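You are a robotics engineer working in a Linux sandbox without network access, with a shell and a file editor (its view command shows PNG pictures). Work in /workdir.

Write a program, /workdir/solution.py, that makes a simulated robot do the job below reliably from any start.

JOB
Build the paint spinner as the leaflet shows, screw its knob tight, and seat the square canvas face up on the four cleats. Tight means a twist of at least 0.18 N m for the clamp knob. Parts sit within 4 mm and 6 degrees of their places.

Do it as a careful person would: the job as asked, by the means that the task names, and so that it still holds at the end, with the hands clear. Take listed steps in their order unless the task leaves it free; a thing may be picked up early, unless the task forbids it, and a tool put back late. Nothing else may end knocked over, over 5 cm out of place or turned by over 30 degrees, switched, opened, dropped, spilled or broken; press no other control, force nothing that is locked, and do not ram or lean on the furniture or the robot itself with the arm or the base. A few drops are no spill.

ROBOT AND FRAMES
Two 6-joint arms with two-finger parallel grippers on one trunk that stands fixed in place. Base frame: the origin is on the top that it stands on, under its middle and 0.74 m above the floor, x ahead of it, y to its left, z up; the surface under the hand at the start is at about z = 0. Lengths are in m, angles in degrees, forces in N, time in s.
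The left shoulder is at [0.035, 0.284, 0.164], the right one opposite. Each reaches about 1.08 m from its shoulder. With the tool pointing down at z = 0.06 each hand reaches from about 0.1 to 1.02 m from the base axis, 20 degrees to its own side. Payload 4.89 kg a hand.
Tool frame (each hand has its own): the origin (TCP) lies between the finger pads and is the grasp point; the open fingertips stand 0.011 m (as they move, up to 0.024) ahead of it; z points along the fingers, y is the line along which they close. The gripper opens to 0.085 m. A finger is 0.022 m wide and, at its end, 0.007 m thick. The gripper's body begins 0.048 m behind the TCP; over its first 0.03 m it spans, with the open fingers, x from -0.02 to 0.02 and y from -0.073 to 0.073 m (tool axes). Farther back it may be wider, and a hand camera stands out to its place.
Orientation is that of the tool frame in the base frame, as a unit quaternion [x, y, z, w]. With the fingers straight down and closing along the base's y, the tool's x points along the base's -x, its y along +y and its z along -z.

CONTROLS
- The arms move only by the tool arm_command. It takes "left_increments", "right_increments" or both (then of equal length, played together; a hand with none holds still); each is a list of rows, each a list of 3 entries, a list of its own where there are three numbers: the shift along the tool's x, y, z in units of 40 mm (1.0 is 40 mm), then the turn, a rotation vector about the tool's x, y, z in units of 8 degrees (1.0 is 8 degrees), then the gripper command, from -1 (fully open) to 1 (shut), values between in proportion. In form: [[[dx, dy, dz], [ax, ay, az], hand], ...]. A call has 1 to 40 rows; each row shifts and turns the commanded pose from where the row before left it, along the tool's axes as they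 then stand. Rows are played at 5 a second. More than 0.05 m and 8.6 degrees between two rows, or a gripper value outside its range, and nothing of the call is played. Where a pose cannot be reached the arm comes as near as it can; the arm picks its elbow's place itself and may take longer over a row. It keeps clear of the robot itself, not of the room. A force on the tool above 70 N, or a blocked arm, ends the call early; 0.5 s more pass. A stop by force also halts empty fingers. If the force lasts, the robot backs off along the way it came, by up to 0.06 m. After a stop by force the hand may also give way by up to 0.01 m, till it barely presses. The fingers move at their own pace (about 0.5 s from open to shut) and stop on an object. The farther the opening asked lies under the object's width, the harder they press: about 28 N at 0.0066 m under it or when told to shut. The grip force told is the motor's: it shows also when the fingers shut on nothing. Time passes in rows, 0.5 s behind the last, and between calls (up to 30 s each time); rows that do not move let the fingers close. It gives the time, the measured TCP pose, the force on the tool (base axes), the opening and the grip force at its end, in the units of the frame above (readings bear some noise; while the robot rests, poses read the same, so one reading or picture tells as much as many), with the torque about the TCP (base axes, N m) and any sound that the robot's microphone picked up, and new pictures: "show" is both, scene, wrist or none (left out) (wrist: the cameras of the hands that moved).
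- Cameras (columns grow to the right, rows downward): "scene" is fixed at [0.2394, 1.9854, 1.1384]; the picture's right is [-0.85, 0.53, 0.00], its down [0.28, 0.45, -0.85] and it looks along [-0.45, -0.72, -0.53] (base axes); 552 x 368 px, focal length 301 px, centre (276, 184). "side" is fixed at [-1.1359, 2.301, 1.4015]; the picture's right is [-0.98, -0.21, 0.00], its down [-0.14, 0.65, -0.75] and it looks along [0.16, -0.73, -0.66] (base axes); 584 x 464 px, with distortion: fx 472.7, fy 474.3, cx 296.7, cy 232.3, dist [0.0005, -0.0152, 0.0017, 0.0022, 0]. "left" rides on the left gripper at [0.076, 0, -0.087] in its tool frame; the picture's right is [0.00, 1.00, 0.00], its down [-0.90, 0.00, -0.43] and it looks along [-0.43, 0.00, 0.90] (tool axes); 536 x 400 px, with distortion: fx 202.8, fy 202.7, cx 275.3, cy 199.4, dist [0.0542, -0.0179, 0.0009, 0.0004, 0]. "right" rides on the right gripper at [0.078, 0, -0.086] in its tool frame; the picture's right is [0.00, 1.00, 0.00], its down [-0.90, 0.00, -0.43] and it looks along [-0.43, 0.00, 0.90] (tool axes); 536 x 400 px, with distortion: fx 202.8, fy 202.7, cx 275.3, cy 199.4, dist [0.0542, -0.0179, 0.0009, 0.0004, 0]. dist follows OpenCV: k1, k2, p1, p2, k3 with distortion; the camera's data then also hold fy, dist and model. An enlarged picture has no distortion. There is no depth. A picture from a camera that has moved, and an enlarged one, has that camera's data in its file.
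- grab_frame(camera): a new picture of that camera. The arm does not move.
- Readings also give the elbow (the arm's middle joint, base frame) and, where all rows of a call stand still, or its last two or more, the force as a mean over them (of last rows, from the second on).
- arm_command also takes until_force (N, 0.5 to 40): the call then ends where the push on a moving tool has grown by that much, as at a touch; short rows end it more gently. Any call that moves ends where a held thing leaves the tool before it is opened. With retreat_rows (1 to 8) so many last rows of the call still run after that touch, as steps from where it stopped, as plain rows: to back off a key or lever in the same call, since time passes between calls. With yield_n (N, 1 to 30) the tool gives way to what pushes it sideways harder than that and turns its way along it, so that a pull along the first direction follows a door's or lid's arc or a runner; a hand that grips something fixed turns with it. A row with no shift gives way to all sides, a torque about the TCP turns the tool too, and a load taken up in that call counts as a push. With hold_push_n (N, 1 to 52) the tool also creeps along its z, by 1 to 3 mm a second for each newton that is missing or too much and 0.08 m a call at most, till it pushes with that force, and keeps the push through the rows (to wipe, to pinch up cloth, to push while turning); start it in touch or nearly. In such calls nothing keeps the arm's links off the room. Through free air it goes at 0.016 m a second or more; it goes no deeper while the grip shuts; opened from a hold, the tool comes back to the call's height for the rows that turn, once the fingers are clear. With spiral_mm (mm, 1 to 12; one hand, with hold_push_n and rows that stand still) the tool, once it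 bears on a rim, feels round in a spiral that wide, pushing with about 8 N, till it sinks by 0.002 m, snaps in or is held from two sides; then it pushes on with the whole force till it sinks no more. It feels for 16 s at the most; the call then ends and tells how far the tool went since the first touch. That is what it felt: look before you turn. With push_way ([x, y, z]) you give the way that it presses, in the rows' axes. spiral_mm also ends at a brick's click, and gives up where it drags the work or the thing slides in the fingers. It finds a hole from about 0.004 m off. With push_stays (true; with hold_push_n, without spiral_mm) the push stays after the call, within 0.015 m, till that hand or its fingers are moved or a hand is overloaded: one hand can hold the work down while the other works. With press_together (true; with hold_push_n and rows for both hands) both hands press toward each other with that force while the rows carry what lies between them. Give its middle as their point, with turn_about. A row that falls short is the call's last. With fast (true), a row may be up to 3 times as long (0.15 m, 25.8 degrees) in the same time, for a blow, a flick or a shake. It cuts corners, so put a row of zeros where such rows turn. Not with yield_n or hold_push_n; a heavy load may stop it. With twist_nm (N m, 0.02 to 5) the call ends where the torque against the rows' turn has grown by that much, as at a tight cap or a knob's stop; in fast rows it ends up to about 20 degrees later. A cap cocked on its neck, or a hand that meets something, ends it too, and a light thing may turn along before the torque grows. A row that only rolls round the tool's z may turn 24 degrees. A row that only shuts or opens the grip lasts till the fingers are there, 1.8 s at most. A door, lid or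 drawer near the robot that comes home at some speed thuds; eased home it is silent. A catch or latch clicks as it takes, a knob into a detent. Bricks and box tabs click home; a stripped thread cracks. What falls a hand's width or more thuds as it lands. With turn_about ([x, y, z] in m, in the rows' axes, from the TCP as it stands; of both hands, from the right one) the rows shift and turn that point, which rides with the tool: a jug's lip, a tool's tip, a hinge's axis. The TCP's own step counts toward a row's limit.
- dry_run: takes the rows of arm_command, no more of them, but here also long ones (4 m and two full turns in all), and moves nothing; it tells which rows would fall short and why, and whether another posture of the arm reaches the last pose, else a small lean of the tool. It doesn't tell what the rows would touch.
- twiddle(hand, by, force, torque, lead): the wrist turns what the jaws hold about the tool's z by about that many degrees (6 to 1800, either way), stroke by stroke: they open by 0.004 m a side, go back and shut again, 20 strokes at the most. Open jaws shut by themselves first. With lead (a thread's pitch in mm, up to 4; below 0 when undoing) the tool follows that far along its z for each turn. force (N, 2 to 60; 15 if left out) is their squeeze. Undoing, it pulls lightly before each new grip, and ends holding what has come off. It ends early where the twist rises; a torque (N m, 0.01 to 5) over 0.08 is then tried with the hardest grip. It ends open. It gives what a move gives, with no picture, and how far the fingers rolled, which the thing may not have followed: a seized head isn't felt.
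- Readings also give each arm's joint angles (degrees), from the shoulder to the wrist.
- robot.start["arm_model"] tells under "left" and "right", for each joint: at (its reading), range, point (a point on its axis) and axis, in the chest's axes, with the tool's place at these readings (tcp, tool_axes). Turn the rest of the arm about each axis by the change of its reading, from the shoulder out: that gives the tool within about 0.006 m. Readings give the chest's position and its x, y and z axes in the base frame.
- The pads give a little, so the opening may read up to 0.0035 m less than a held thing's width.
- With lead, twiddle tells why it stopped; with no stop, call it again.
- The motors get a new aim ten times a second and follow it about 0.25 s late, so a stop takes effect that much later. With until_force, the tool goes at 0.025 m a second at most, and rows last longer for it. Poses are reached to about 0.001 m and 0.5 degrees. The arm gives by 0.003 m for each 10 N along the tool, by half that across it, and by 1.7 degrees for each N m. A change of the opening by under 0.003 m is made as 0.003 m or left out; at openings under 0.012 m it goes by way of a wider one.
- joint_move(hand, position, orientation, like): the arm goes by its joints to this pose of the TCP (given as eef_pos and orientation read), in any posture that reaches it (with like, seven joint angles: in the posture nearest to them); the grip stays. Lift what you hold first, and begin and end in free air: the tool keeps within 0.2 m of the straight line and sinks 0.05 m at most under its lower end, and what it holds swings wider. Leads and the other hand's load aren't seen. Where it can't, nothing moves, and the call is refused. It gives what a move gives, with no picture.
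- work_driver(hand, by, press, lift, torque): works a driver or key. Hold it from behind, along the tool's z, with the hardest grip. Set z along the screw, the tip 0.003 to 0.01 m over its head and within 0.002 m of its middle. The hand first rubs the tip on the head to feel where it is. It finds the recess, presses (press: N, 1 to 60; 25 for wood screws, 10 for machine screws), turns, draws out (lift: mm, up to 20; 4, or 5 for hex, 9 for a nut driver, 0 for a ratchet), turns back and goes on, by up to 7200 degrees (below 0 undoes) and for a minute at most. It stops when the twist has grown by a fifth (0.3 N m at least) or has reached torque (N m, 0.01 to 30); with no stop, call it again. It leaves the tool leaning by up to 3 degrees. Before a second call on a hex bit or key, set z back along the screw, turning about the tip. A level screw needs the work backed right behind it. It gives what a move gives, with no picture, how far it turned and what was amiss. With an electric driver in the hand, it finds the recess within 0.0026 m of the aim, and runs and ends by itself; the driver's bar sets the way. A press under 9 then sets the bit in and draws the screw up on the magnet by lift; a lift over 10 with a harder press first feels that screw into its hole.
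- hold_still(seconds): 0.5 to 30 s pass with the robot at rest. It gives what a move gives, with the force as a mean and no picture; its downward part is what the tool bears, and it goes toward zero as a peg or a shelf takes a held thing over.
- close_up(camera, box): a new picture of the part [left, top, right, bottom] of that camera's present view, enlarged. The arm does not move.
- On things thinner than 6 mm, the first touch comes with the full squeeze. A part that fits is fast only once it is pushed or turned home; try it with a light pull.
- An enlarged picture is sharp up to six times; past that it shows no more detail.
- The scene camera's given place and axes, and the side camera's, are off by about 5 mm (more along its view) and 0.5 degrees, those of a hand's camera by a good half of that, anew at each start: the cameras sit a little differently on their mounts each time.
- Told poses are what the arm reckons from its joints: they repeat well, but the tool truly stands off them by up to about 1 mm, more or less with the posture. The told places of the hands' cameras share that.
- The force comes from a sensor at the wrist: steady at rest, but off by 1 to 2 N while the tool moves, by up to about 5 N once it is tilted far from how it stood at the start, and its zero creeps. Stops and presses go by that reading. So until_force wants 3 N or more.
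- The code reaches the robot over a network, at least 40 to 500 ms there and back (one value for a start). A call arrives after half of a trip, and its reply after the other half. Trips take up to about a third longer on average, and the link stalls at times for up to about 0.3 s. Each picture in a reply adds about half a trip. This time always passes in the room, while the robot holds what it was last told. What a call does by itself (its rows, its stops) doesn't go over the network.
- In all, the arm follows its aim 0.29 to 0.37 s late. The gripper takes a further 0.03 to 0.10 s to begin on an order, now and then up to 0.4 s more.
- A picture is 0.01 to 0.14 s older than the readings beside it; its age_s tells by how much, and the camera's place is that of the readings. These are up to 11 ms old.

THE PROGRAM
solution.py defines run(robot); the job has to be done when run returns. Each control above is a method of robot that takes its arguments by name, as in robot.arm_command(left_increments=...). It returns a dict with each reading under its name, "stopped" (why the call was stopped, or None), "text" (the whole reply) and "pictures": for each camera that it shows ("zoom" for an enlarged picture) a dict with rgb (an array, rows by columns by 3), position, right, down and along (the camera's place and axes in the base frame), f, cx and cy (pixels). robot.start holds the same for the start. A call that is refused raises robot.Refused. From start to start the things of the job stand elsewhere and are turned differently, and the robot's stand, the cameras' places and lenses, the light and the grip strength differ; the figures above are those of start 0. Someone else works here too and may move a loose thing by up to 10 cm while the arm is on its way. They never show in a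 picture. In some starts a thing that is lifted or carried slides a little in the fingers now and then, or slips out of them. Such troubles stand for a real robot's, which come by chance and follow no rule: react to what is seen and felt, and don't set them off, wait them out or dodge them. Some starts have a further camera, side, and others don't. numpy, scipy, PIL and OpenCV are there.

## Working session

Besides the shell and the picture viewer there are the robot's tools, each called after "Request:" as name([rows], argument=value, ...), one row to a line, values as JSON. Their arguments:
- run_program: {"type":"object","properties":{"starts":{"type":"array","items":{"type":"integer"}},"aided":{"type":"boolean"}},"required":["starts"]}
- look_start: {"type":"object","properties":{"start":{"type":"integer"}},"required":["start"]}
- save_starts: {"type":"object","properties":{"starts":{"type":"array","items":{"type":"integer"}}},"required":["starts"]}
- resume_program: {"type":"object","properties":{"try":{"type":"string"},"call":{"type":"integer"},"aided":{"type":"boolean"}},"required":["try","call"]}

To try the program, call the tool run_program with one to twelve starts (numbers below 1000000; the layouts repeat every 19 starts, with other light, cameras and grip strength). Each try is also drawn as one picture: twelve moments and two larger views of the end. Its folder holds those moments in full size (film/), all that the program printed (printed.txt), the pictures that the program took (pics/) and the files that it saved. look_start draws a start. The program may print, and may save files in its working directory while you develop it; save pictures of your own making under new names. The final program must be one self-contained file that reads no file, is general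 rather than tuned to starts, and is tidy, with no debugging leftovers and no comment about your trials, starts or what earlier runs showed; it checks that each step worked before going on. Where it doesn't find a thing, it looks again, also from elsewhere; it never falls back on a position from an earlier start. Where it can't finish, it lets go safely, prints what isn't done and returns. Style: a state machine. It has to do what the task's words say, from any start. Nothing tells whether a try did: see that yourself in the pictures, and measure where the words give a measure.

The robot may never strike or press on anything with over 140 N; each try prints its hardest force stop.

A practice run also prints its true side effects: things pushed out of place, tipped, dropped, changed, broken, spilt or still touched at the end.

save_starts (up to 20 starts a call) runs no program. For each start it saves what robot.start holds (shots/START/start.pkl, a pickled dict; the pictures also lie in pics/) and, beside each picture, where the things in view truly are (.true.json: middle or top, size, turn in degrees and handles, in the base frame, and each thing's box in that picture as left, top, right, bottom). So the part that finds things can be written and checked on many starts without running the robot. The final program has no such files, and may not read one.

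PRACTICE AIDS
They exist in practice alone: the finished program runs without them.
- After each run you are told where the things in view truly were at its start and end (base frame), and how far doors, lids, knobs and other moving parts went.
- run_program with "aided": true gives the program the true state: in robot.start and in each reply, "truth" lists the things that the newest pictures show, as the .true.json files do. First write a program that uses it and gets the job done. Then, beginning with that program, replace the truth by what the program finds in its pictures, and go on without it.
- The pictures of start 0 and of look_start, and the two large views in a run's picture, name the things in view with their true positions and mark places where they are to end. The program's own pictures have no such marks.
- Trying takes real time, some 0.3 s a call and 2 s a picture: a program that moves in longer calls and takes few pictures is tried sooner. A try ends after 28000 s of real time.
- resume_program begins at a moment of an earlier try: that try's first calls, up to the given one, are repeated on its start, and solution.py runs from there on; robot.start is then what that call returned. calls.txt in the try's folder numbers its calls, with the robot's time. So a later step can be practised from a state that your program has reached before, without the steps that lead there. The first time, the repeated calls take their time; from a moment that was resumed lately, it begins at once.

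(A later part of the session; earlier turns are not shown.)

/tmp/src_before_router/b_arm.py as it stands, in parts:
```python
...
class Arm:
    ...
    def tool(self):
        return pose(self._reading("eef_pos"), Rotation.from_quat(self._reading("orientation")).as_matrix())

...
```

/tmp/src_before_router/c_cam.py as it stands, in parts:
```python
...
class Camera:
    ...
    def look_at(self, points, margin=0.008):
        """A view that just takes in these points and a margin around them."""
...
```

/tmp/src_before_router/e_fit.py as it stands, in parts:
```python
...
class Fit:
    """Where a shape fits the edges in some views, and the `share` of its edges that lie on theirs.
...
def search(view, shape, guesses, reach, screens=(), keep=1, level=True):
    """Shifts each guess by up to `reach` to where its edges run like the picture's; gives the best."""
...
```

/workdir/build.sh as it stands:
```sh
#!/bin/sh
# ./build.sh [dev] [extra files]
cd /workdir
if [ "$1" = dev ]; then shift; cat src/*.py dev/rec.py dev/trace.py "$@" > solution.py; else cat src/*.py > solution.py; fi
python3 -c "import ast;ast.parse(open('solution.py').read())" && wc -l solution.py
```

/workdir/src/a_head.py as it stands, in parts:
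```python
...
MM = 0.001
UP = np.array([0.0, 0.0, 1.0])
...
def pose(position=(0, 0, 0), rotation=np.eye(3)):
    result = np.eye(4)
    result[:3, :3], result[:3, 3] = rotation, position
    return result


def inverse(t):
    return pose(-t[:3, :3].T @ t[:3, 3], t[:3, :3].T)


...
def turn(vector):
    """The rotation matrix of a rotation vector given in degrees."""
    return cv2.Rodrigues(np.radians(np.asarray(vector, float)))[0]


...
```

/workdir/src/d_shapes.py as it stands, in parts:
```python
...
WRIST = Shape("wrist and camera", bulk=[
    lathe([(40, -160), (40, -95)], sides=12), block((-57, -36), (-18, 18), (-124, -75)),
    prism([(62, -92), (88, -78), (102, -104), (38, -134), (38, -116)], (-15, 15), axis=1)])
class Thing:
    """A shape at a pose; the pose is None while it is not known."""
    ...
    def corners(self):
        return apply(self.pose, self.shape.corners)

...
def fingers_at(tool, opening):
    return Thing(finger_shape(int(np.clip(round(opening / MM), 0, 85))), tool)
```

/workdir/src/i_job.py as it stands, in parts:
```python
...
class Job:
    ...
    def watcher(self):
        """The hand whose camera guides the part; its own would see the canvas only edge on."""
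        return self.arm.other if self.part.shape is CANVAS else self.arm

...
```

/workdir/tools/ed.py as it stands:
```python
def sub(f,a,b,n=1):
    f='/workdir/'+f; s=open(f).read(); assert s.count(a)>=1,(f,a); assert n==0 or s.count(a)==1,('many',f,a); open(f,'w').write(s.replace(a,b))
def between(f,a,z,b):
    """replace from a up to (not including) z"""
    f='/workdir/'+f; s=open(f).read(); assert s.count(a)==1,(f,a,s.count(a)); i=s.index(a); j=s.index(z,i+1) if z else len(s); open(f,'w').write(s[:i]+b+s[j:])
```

```bash
cd /workdir && grep "^T" runs/039_start4/log.txt; tail -14 runs/039_start4/log.txt
```

```text
T 0 [-0.7 -0.6  2.9] -0.8 True True 0 True 0 z 0.122 spin 0
T 1 [0.3 0.7 1.1] -0.9 True True 0 True 0 z 0.122 spin 0
T 2 [-0.7  0.5  2.2] -0.7 True True 0 True 0 z 0.122 spin 0
T 3 [-0.2  0.6  1.8] 0.3 True True 0 True 0 z 0.122 spin 0
T 4 [1.6 0.6 1.7] -0.6 True True 4 True 0 z 0.122 spin 0
T 5 [-0.5  0.   3.2] 0.6 True True 1 True 0 z 0.122 spin 0
T 6 [-0.7  1.5  1.9] 0.4 True True 0 True 0 z 0.122 spin 0
T 7 [-1.5 -1.5  1.1] 0.8 True True 1 True 0 z 0.122 spin 1
T 8 [0.7 1.3 2.4] -0.2 True True 0 True 0 z 0.122 spin 1
T 9 [0.1 0.4 3.1] -0.1 True True 0 True 0 z 0.122 spin 0
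T 10 [1.6 0.5 3. ] -0.0 True True 0 True 0 z 0.122 spin 0
T 11 [ 0.8 -0.7  2.1] -0.6 True True 0 True 0 z 0.122 spin 0
T 12 [-1.7 -1.9  2.6] -0.1 False True 2 True 2 z 0.129 spin 0
T 13 [1.7 1.4 1.7] 0.9 True True 2 True 0 z 0.122 spin 0
T 14 [0.4 1.2 1.7] -0.6 True True 1 True 0 z 0.122 spin 0
T 15 [-1.5 -1.4  2.3] -0.8 True True 1 True 0 z 0.122 spin 0
T 16 [-2.2  1.5  0.8] -0.1 True True 1 True 0 z 0.122 spin -1
T 17 [-0.1  0.6  2. ] 0.9 True True 1 True 0 z 0.122 spin 0
T 18 [1.2 0.4 2.4] 0.0 True True 1 True 0 z 0.122 spin 0
T 19 [ 2.3 -1.3  2.6] 0.1 True True 1 True 0 z 0.122 spin 0
T 20 [-2.3 -1.   3.3] 0.6 True True 2 True 0 z 0.122 spin 0
T 21 [-2.5 -1.   0.5] 0.7 False True 3 True 3 z 0.124 spin 0
T 22 [-2.  -2.3  3.4] -0.1 True True 2 True 1 z 0.123 spin 0
T 23 [-1.  -2.4  1.7] -0.3 False True 2 True 2 z 0.124 spin 0
T 24 [ 0.1 -2.7  0.9] -0.6 False True 2 True 2 z 0.125 spin 0
T 25 [-0.3 -1.1  2.3] -0.4 False True 3 True 3 z 0.125 spin 0
T 26 [2.3 2.6 0.7] -0.6 False True 6 True 6 z 0.127 spin 0
T 27 [0.4 1.5 0.7] -0.6 False True 3 True 3 z 0.126 spin 0
T 28 [-0.3  1.   3.2] 0.7 False True 3 True 3 z 0.126 spin 0
T 29 [ 1.7 -2.6  3.4] 0.2 True True 3 True 1 z 0.123 spin 0
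T 30 [-2.5 -1.5  2.4] -0.2 False True 3 True 3 z 0.125 spin 0
T 31 [-0.3  1.9  3. ] 0.1 False True 3 True 3 z 0.126 spin 0
T 32 [ 1.8 -0.6  3.4] 0.2 True True 4 True 1 z 0.124 spin 0
T 33 [ 2.9 -2.9  3.1] 0.1 False True 4 True 4 z 0.126 spin 0
T 34 [ 1.4 -2.   2.1] -0.4 False True 4 True 4 z 0.126 spin 0
T 35 [-2.6 -3.2  3.2] 0.3 False True 4 True 4 z 0.127 spin 0
T 34 [ 1.4 -2.   2.1] -0.4 False True 4 True 4 z 0.126 spin 0
      feel [335.9  -4.  141.2] [-3.62  1.21 -2.48]
      feel [335.9  -4.  141.2] [-3.59  1.23 -2.47]
      feel [336.   -3.9 139.7] [-3.36  1.14 -2.13]
      feel [335.8  -3.8 138.6] [-3.37  1.37 -1.69]
      feel [336.1  -4.1 137.5] [-3.04  1.51 -2.05]
      feel [336.   -4.2 136.4] [-3.08  1.35 -2.23]
      feel [335.9  -4.  135.3] [-3.12  1.43 -1.89]
      feel [335.9  -4.  135.3] [-3.1   1.41 -1.85]
      feel [336.1  -4.3 133.8] [-2.9   1.4  -1.91]
      feel [335.9  -4.1 132.5] [-3.25  1.71 -1.87]
      feel [335.9  -3.1 131.8] [-3.12  1.31 -0.81]
      feel [335.8  -3.2 131.4] [-3.2   0.75  1.67]
T 35 [-2.6 -3.2  3.2] 0.3 False True 4 True 4 z 0.127 spin 0
```

```bash
cd /workdir && export OMP_NUM_THREADS=1 OPENBLAS_NUM_THREADS=1
PYTHONPATH=tools python3 - <<'EOF'
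from ed import *
f='src/h_pilot.py'
between(f,'        part, tool = arm.load, arm.tool\n        near =','        if best.share < 0.35:','''        part, tool, own = arm.load, arm.tool, watcher is arm
        near = part.corners.clip(tool[:3, 3] - 0.09, tool[:3, 3] + 0.09) if own else part.corners
        screens = [fingers_at(tool, arm.width), Thing(WRIST, tool)] * (not own)
        pads = tool @ pose((0, 0, 0.015))
        slid = [pads @ pose(slide * MM * UP, turn((0, angle, 0))) @ inverse(pads) @ part.pose
                for slide in (0, 7, 14, 21) for angle in range(-32, 33, 4)]
        best = view = None
        for margin, reach, guesses in ((0.006, 0, [part.pose]), (0, 0.008, [part.pose]), (0.025, 0.02, slid)):
            view = watcher.camera.look_at(near, margin + 0.009 * (not own)) if margin else view
            for guess in search(view, part.shape, guesses, reach, screens, keep=3, level=not own) if reach else guesses:
                fit = Fit([view], part.shape, guess, (0.002, 0.001, 0.002, 1, 3, 1), screens, axes=tool[:3, :3])
                best = fit if best is None or fit.share > best.share + 0.05 else best
            if reach and best.share > 0.55:
                break
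''')
EOF
./build.sh dev
```

```text
2196 solution.py
```

Request:
run_program(starts=[12,13,14,15,16,18,10,17], aided=true)

```text
start 12: the program ran to its end; ended at 819 s after 368 calls; force stops 0; side effects: none; picture: runs/040_start12/film.png
truly, at the start (base frame, m): spinner foot middle [0.382, 0.072, 0.037], turned -180.0 degrees; spinner hub middle [0.244, 0.365, 0.039], turned -49.0 degrees; lower arm middle [0.332, 0.303, 0.015], turned -95.0 degrees; upper arm middle [0.436, 0.329, 0.015], turned -92.0 degrees; canvas cleat middle [0.35, -0.12, 0.033], turned -122.0 degrees; canvas cleat middle [0.388, -0.266, 0.033], turned 158.0 degrees; canvas cleat middle [0.321, -0.374, 0.033], turned -148.0 degrees; canvas cleat middle [0.374, -0.322, 0.033], turned -172.0 degrees; square canvas middle [0.431, -0.263, 0.085], turned -89.0 degrees; mailer leaflet middle [0.624, 0.485, 0.133], turned -90.0 degrees; spinner leaflet middle [0.629, -0.037, 0.133], turned -89.0 degrees; spinner board middle [0.344, -0.014, 0.017], turned -89.0 degrees
truly, at the end (base frame, m): spinner foot middle [0.382, 0.072, 0.037], turned -180.0 degrees; spinner hub middle [0.381, 0.072, 0.073], turned 46.0 degrees; lower arm middle [0.381, 0.072, 0.081], turned -45.0 degrees; upper arm middle [0.381, 0.072, 0.081], turned 47.0 degrees; square canvas middle [0.381, 0.072, 0.122], turned -180.0 degrees; spinner board middle [0.344, -0.014, 0.017], turned -89.0 degrees; spinner leaflet middle [0.629, -0.037, 0.133], turned -89.0 degrees
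APPROACH: the bearing is not where it was
The spinner is built, its knob is tight and the canvas is seated.

start 13: the program ran to its end; ended at 803 s after 355 calls; force stops 0; side effects: none; picture: runs/040_start13/film.png
truly, at the start (base frame, m): spinner foot middle [0.37, 0.095, 0.037], turned 82.0 degrees; spinner hub middle [0.111, 0.154, 0.03], turned -112.0 degrees; lower arm middle [0.345, 0.33, 0.015], turned -90.0 degrees; upper arm middle [0.405, 0.33, 0.015], turned -90.0 degrees; canvas cleat middle [0.379, -0.225, 0.033], turned 96.0 degrees; canvas cleat middle [0.486, -0.275, 0.033], turned 173.0 degrees; canvas cleat middle [0.412, -0.309, 0.033], turned -94.0 degrees; square canvas middle [0.44, -0.185, 0.085], turned -90.0 degrees; clamp knob middle [0.092, -0.151, 0.008], turned 34.0 degrees; spinner leaflet middle [0.635, 0.05, 0.133], turned -89.0 degrees; mailer leaflet middle [0.624, 0.585, 0.133], turned -90.0 degrees; spinner board middle [0.355, 0.065, 0.017], turned -90.0 degrees
truly, at the end (base frame, m): spinner foot middle [0.37, 0.095, 0.037], turned 82.0 degrees; thrust bearing middle [0.37, 0.095, 0.038], turned -97.0 degrees; spinner hub middle [0.37, 0.095, 0.073], turned -55.0 degrees; lower arm middle [0.37, 0.095, 0.081], turned -55.0 degrees; upper arm middle [0.369, 0.095, 0.081], turned 36.0 degrees; canvas cleat middle [0.313, 0.054, 0.1], turned -151.0 degrees; canvas cleat middle [0.425, 0.135, 0.1], turned -90.0 degrees; canvas cleat middle [0.329, 0.151, 0.1], turned 5.0 degrees; square canvas middle [0.37, 0.095, 0.122], turned 171.0 degrees; clamp knob middle [0.37, 0.095, 0.099], turned -17.0 degrees
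The spinner is built, its knob is tight and the canvas is seated.

start 14: the program ran to its end; ended at 840 s after 378 calls; force stops 0; side effects: none; picture: runs/040_start14/film.png
truly, at the start (base frame, m): spinner foot middle [0.331, -0.058, 0.037], turned 144.0 degrees; thrust bearing middle [0.295, 0.092, 0.014], turned 45.0 degrees; spinner hub middle [0.209, 0.27, 0.039], turned -144.0 degrees; lower arm middle [0.34, 0.265, 0.015], turned -81.0 degrees; upper arm middle [0.483, 0.248, 0.015], turned -94.0 degrees; canvas cleat middle [0.476, 0.074, 0.033], turned -109.0 degrees; canvas cleat middle [0.338, -0.421, 0.033], turned -128.0 degrees; canvas cleat middle [0.478, -0.295, 0.033], turned -16.0 degrees; canvas cleat middle [0.369, -0.336, 0.033], turned 174.0 degrees; square canvas middle [0.44, -0.285, 0.085], turned -90.0 degrees; clamp knob middle [0.177, -0.317, 0.01], turned 43.0 degrees; spinner leaflet middle [0.634, -0.029, 0.133], turned -90.0 degrees; mailer leaflet middle [0.624, 0.485, 0.133], turned -90.0 degrees; spinner board middle [0.355, -0.035, 0.017], turned -90.0 degrees
truly, at the end (base frame, m): spinner foot middle [0.331, -0.058, 0.037], turned 144.0 degrees; thrust bearing middle [0.331, -0.058, 0.038], turned 129.0 degrees; spinner hub middle [0.331, -0.058, 0.073], turned -178.0 degrees; lower arm middle [0.331, -0.058, 0.081], turned 2.0 degrees; upper arm middle [0.331, -0.058, 0.081], turned -87.0 degrees; canvas cleat middle [0.262, -0.059, 0.1], turned -70.0 degrees; canvas cleat middle [0.401, -0.055, 0.1], turned -6.0 degrees; canvas cleat middle [0.328, 0.011, 0.1], turned -15.0 degrees; canvas cleat middle [0.335, -0.127, 0.1], turned 137.0 degrees; square canvas middle [0.332, -0.057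, 0.122], turned 47.0 degrees; clamp knob middle [0.331, -0.058, 0.099], turned 111.0 degrees
CARRY: there is no free way to the spinner for both hands
CARRY: there is no free way to the spinner for both hands
CARRY: there is no free way to the spinner for both hands
The spinner is built, its knob is tight and the canvas is seated.

start 15: the program ran to its end; ended at 1025 s after 402 calls; force stops 0; side effects: none; picture: runs/040_start15/film.png
truly, at the start (base frame, m): spinner foot middle [0.303, 0.042, 0.037], turned -73.0 degrees; thrust bearing middle [0.162, 0.064, 0.014], turned 104.0 degrees; spinner hub middle [0.228, 0.419, 0.039], turned -85.0 degrees; lower arm middle [0.295, 0.33, 0.015], turned -90.0 degrees; upper arm middle [0.337, 0.319, 0.015], turned -88.0 degrees; brass washer middle [0.195, -0.115, 0.019], turned -90.0 degrees; canvas cleat middle [0.436, 0.026, 0.033], turned 60.0 degrees; canvas cleat middle [0.343, -0.291, 0.033], turned 179.0 degrees; canvas cleat middle [0.273, -0.353, 0.024], turned 59.0 degrees; canvas cleat middle [0.329, -0.208, 0.033], turned -169.0 degrees; square canvas middle [0.39, -0.185, 0.085], turned -90.0 degrees; clamp knob middle [0.052, -0.082, 0.008], turned 177.0 degrees; mailer leaflet middle [0.573, 0.585, 0.133], turned -90.0 degrees; spinner leaflet middle [0.58, 0.065, 0.133], turned -90.0 degrees; spinner board middle [0.305, 0.065, 0.017], turned -90.0 degrees
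truly, at the end (base frame, m): spinner foot middle [0.303, 0.042, 0.037], turned -73.0 degrees; spinner hub middle [0.303, 0.043, 0.073], turned -137.0 degrees; lower arm middle [0.303, 0.042, 0.081], turned -47.0 degrees; upper arm middle [0.303, 0.042, 0.081], turned -136.0 degrees; canvas cleat middle [0.353, 0.09, 0.1], turned 163.0 degrees; canvas cleat middle [0.35, -0.009, 0.1], turned 58.0 degrees; square canvas middle [0.303, 0.042, 0.122], turned 178.0 degrees
CHECK: the spinner is not where it was
The spinner is built, its knob is tight and the canvas is seated.

start 16: the program ran to its end; ended at 888 s after 401 calls; force stops 0; side effects: none; picture: runs/040_start16/film.png
truly, at the start (base frame, m): spinner foot middle [0.325, -0.009, 0.037], turned 101.0 degrees; thrust bearing middle [0.033, 0.175, 0.005], turned -43.0 degrees; spinner hub middle [0.213, 0.374, 0.039], turned -114.0 degrees; lower arm middle [0.345, 0.28, 0.015], turned -90.0 degrees; upper arm middle [0.439, 0.299, 0.015], turned -63.0 degrees; brass washer middle [0.245, -0.165, 0.019], turned -90.0 degrees; canvas cleat middle [0.402, -0.204, 0.033], turned 96.0 degrees; canvas cleat middle [0.481, -0.295, 0.033], turned 21.0 degrees; canvas cleat middle [0.388, -0.308, 0.033], turned -63.0 degrees; canvas cleat middle [0.335, -0.372, 0.033], turned 39.0 degrees; square canvas middle [0.44, -0.235, 0.085], turned -90.0 degrees; clamp knob middle [0.083, -0.09, 0.008], turned -152.0 degrees; spinner leaflet middle [0.637, 0.017, 0.133], turned -90.0 degrees; spinner board middle [0.355, 0.015, 0.017], turned -90.0 degrees
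truly, at the end (base frame, m): spinner foot middle [0.325, -0.009, 0.037], turned 101.0 degrees; spinner hub middle [0.325, -0.009, 0.073], turned 7.0 degrees; lower arm middle [0.325, -0.009, 0.081], turned 7.0 degrees; upper arm middle [0.325, -0.01, 0.081], turned -82.0 degrees; canvas cleat middle [0.315, 0.058, 0.1], turned 104.0 degrees; canvas cleat middle [0.335, -0.078, 0.1], turned 33.0 degrees; canvas cleat middle [0.256, -0.018, 0.1], turned -174.0 degrees; canvas cleat middle [0.394, -0.001, 0.1], turned 112.0 degrees; square canvas middle [0.325, -0.01, 0.122], turned 53.0 degrees; clamp knob middle [0.325, -0.009, 0.099], turned 54.0 degrees
INSERT: the cleat did not go onto its seat
INSERT: the cleat did not go onto its seat
The spinner is built, its knob is tight and the canvas is seated.

start 18: the program ran to its end; ended at 851 s after 352 calls; force stops 0; side effects: none; picture: runs/040_start18/film.png
truly, at the start (base frame, m): spinner foot middle [0.321, -0.091, 0.037], turned 13.0 degrees; spinner hub middle [0.26, 0.135, 0.039], turned -27.0 degrees; lower arm middle [0.32, 0.297, 0.015], turned -126.0 degrees; upper arm middle [0.449, 0.286, 0.015], turned 101.0 degrees; canvas cleat middle [0.482, -0.088, 0.033], turned -36.0 degrees; canvas cleat middle [0.432, -0.394, 0.033], turned -89.0 degrees; canvas cleat middle [0.485, -0.349, 0.033], turned 27.0 degrees; canvas cleat middle [0.385, -0.421, 0.033], turned -61.0 degrees; square canvas middle [0.44, -0.285, 0.085], turned -90.0 degrees; spinner leaflet middle [0.63, -0.035, 0.133], turned -90.0 degrees; spinner board middle [0.355, -0.035, 0.017], turned -90.0 degrees
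truly, at the end (base frame, m): spinner foot middle [0.321, -0.091, 0.037], turned 13.0 degrees; spinner hub middle [0.321, -0.09, 0.073], turned -65.0 degrees; lower arm middle [0.321, -0.091, 0.081], turned -65.0 degrees; upper arm middle [0.321, -0.091, 0.081], turned -154.0 degrees; canvas cleat middle [0.382, -0.061, 0.1], turned 72.0 degrees; canvas cleat middle [0.291, -0.028, 0.1], turned -93.0 degrees; canvas cleat middle [0.35, -0.153, 0.1], turned -22.0 degrees; square canvas middle [0.32, -0.091, 0.122], turned -20.0 degrees
The spinner is built, its knob is tight and the canvas is seated.

start 10: the program ran to its end; ended at 1256 s after 642 calls; force stops 0; side effects: none; picture: runs/040_start10/film.png
truly, at the start (base frame, m): spinner foot middle [0.416, -0.014, 0.037], turned 122.0 degrees; spinner hub middle [0.192, 0.343, 0.039], turned 116.0 degrees; lower arm middle [0.337, 0.341, 0.015], turned -103.0 degrees; upper arm middle [0.437, 0.332, 0.015], turned -105.0 degrees; canvas cleat middle [0.383, -0.17, 0.033], turned -154.0 degrees; canvas cleat middle [0.498, -0.258, 0.033], turned 177.0 degrees; canvas cleat middle [0.378, -0.308, 0.021], turned 93.0 degrees; canvas cleat middle [0.327, -0.439, 0.012], turned 132.0 degrees; square canvas middle [0.44, -0.235, 0.085], turned -90.0 degrees; clamp knob middle [0.251, -0.291, 0.017], turned -141.0 degrees; spinner leaflet middle [0.63, 0.015, 0.133], turned -90.0 degrees; mailer leaflet middle [0.623, 0.535, 0.133], turned -90.0 degrees; spinner board middle [0.355, 0.015, 0.017], turned -90.0 degrees
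truly, at the end (base frame, m): spinner foot middle [0.416, -0.014, 0.037], turned 122.0 degrees; thrust bearing middle [0.416, -0.013, 0.038], turned -66.0 degrees; spinner hub middle [0.416, -0.014, 0.073], turned 48.0 degrees; lower arm middle [0.416, -0.014, 0.081], turned -132.0 degrees; upper arm middle [0.416, -0.014, 0.081], turned -40.0 degrees; brass washer middle [0.416, -0.013, 0.089], turned -40.0 degrees; canvas cleat middle [0.325, -0.124, 0.028], turned -40.0 degrees; canvas cleat middle [0.527, -0.121, 0.017], turned -4.0 degrees; canvas cleat middle [0.504, -0.136, 0.021], turned 22.0 degrees; canvas cleat middle [0.524, 0.132, 0.018], turned 136.0 degrees; square canvas middle [0.44, -0.238, 0.085], turned -91.0 degrees; clamp knob middle [0.416, -0.014, 0.099], turned 169.0 degrees
APPROACH: the cleat lies otherwise than it seemed to
INSERT: the canvas did not go onto its seat
PLAN: there is no way to take hold of the cleat
APPROACH: the cleat is not where it was
APPROACH: the cleat is not where it was
PLAN: there is no way to take hold of the cleat
APPROACH: the cleat is not where it was
PLAN: there is no way to take hold of the cleat
APPROACH: the cleat is not where it was
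PLAN: there is no way to take hold of the cleat
PLAN: there is no way to take hold of the cleat
APPROACH: the cleat is not where it was
APPROACH: the cleat is not where it was
APPROACH: the cleat is not where it was
Not done: put in a cleat; put in a cleat; put in a cleat; put in a cleat; seat the canvas

start 17: the program ran to its end; ended at 919 s after 402 calls; force stops 0; side effects: none; picture: runs/040_start17/film.png
truly, at the start (base frame, m): spinner foot middle [0.438, -0.061, 0.037], turned -91.0 degrees; thrust bearing middle [0.261, 0.078, 0.014], turned 11.0 degrees; spinner hub middle [0.15, 0.237, 0.027], turned -125.0 degrees; lower arm middle [0.345, 0.23, 0.015], turned -90.0 degrees; upper arm middle [0.448, 0.257, 0.015], turned -99.0 degrees; brass washer middle [0.245, -0.215, 0.019], turned -90.0 degrees; canvas cleat middle [0.378, 0.075, 0.033], turned -31.0 degrees; canvas cleat middle [0.368, -0.477, 0.012], turned -162.0 degrees; canvas cleat middle [0.492, -0.357, 0.033], turned -172.0 degrees; canvas cleat middle [0.497, -0.267, 0.033], turned 95.0 degrees; square canvas middle [0.44, -0.285, 0.085], turned -90.0 degrees; clamp knob middle [0.298, -0.032, 0.017], turned -155.0 degrees; spinner leaflet middle [0.637, -0.071, 0.133], turned -91.0 degrees; mailer leaflet middle [0.624, 0.485, 0.133], turned -90.0 degrees; spinner board middle [0.355, -0.035, 0.017], turned -90.0 degrees
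truly, at the end (base frame, m): spinner foot middle [0.438, -0.061, 0.037], turned -91.0 degrees; spinner hub middle [0.438, -0.061, 0.073], turned -129.0 degrees; lower arm middle [0.438, -0.061, 0.081], turned -38.0 degrees; upper arm middle [0.437, -0.061, 0.081], turned 51.0 degrees; canvas cleat middle [0.394, -0.115, 0.1], turned 130.0 degrees; canvas cleat middle [0.383, -0.019, 0.1], turned 3.0 degrees; square canvas middle [0.437, -0.062, 0.122], turned 97.0 degrees
APPROACH: the hub lies otherwise than it seemed to
CHECK: the spinner is not where it was
SURVEY: the hub was not found
APPROACH: the cleat is not where it was
The spinner is built, its knob is tight and the canvas is seated.
```

```bash
cd /workdir && ls && wc -l src/*.py && ls runs | tail -20
```

```text
build.sh
dev
pics
runs
shots
solution.py
src
start0
tools
   107 src/a_head.py
   231 src/b_arm.py
   123 src/c_cam.py
   250 src/d_shapes.py
   116 src/e_fit.py
   235 src/f_scene.py
   387 src/g_plan.py
   232 src/h_pilot.py
   437 src/i_job.py
  2118 total
033_start10
034_start17
035_start11
036_start1
036_start3
036_start4
036_start5
036_start6
036_start8
037_start4
038_start4
039_start4
040_start10
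040_start12
040_start13
040_start14
040_start15
040_start16
040_start17
040_start18
```

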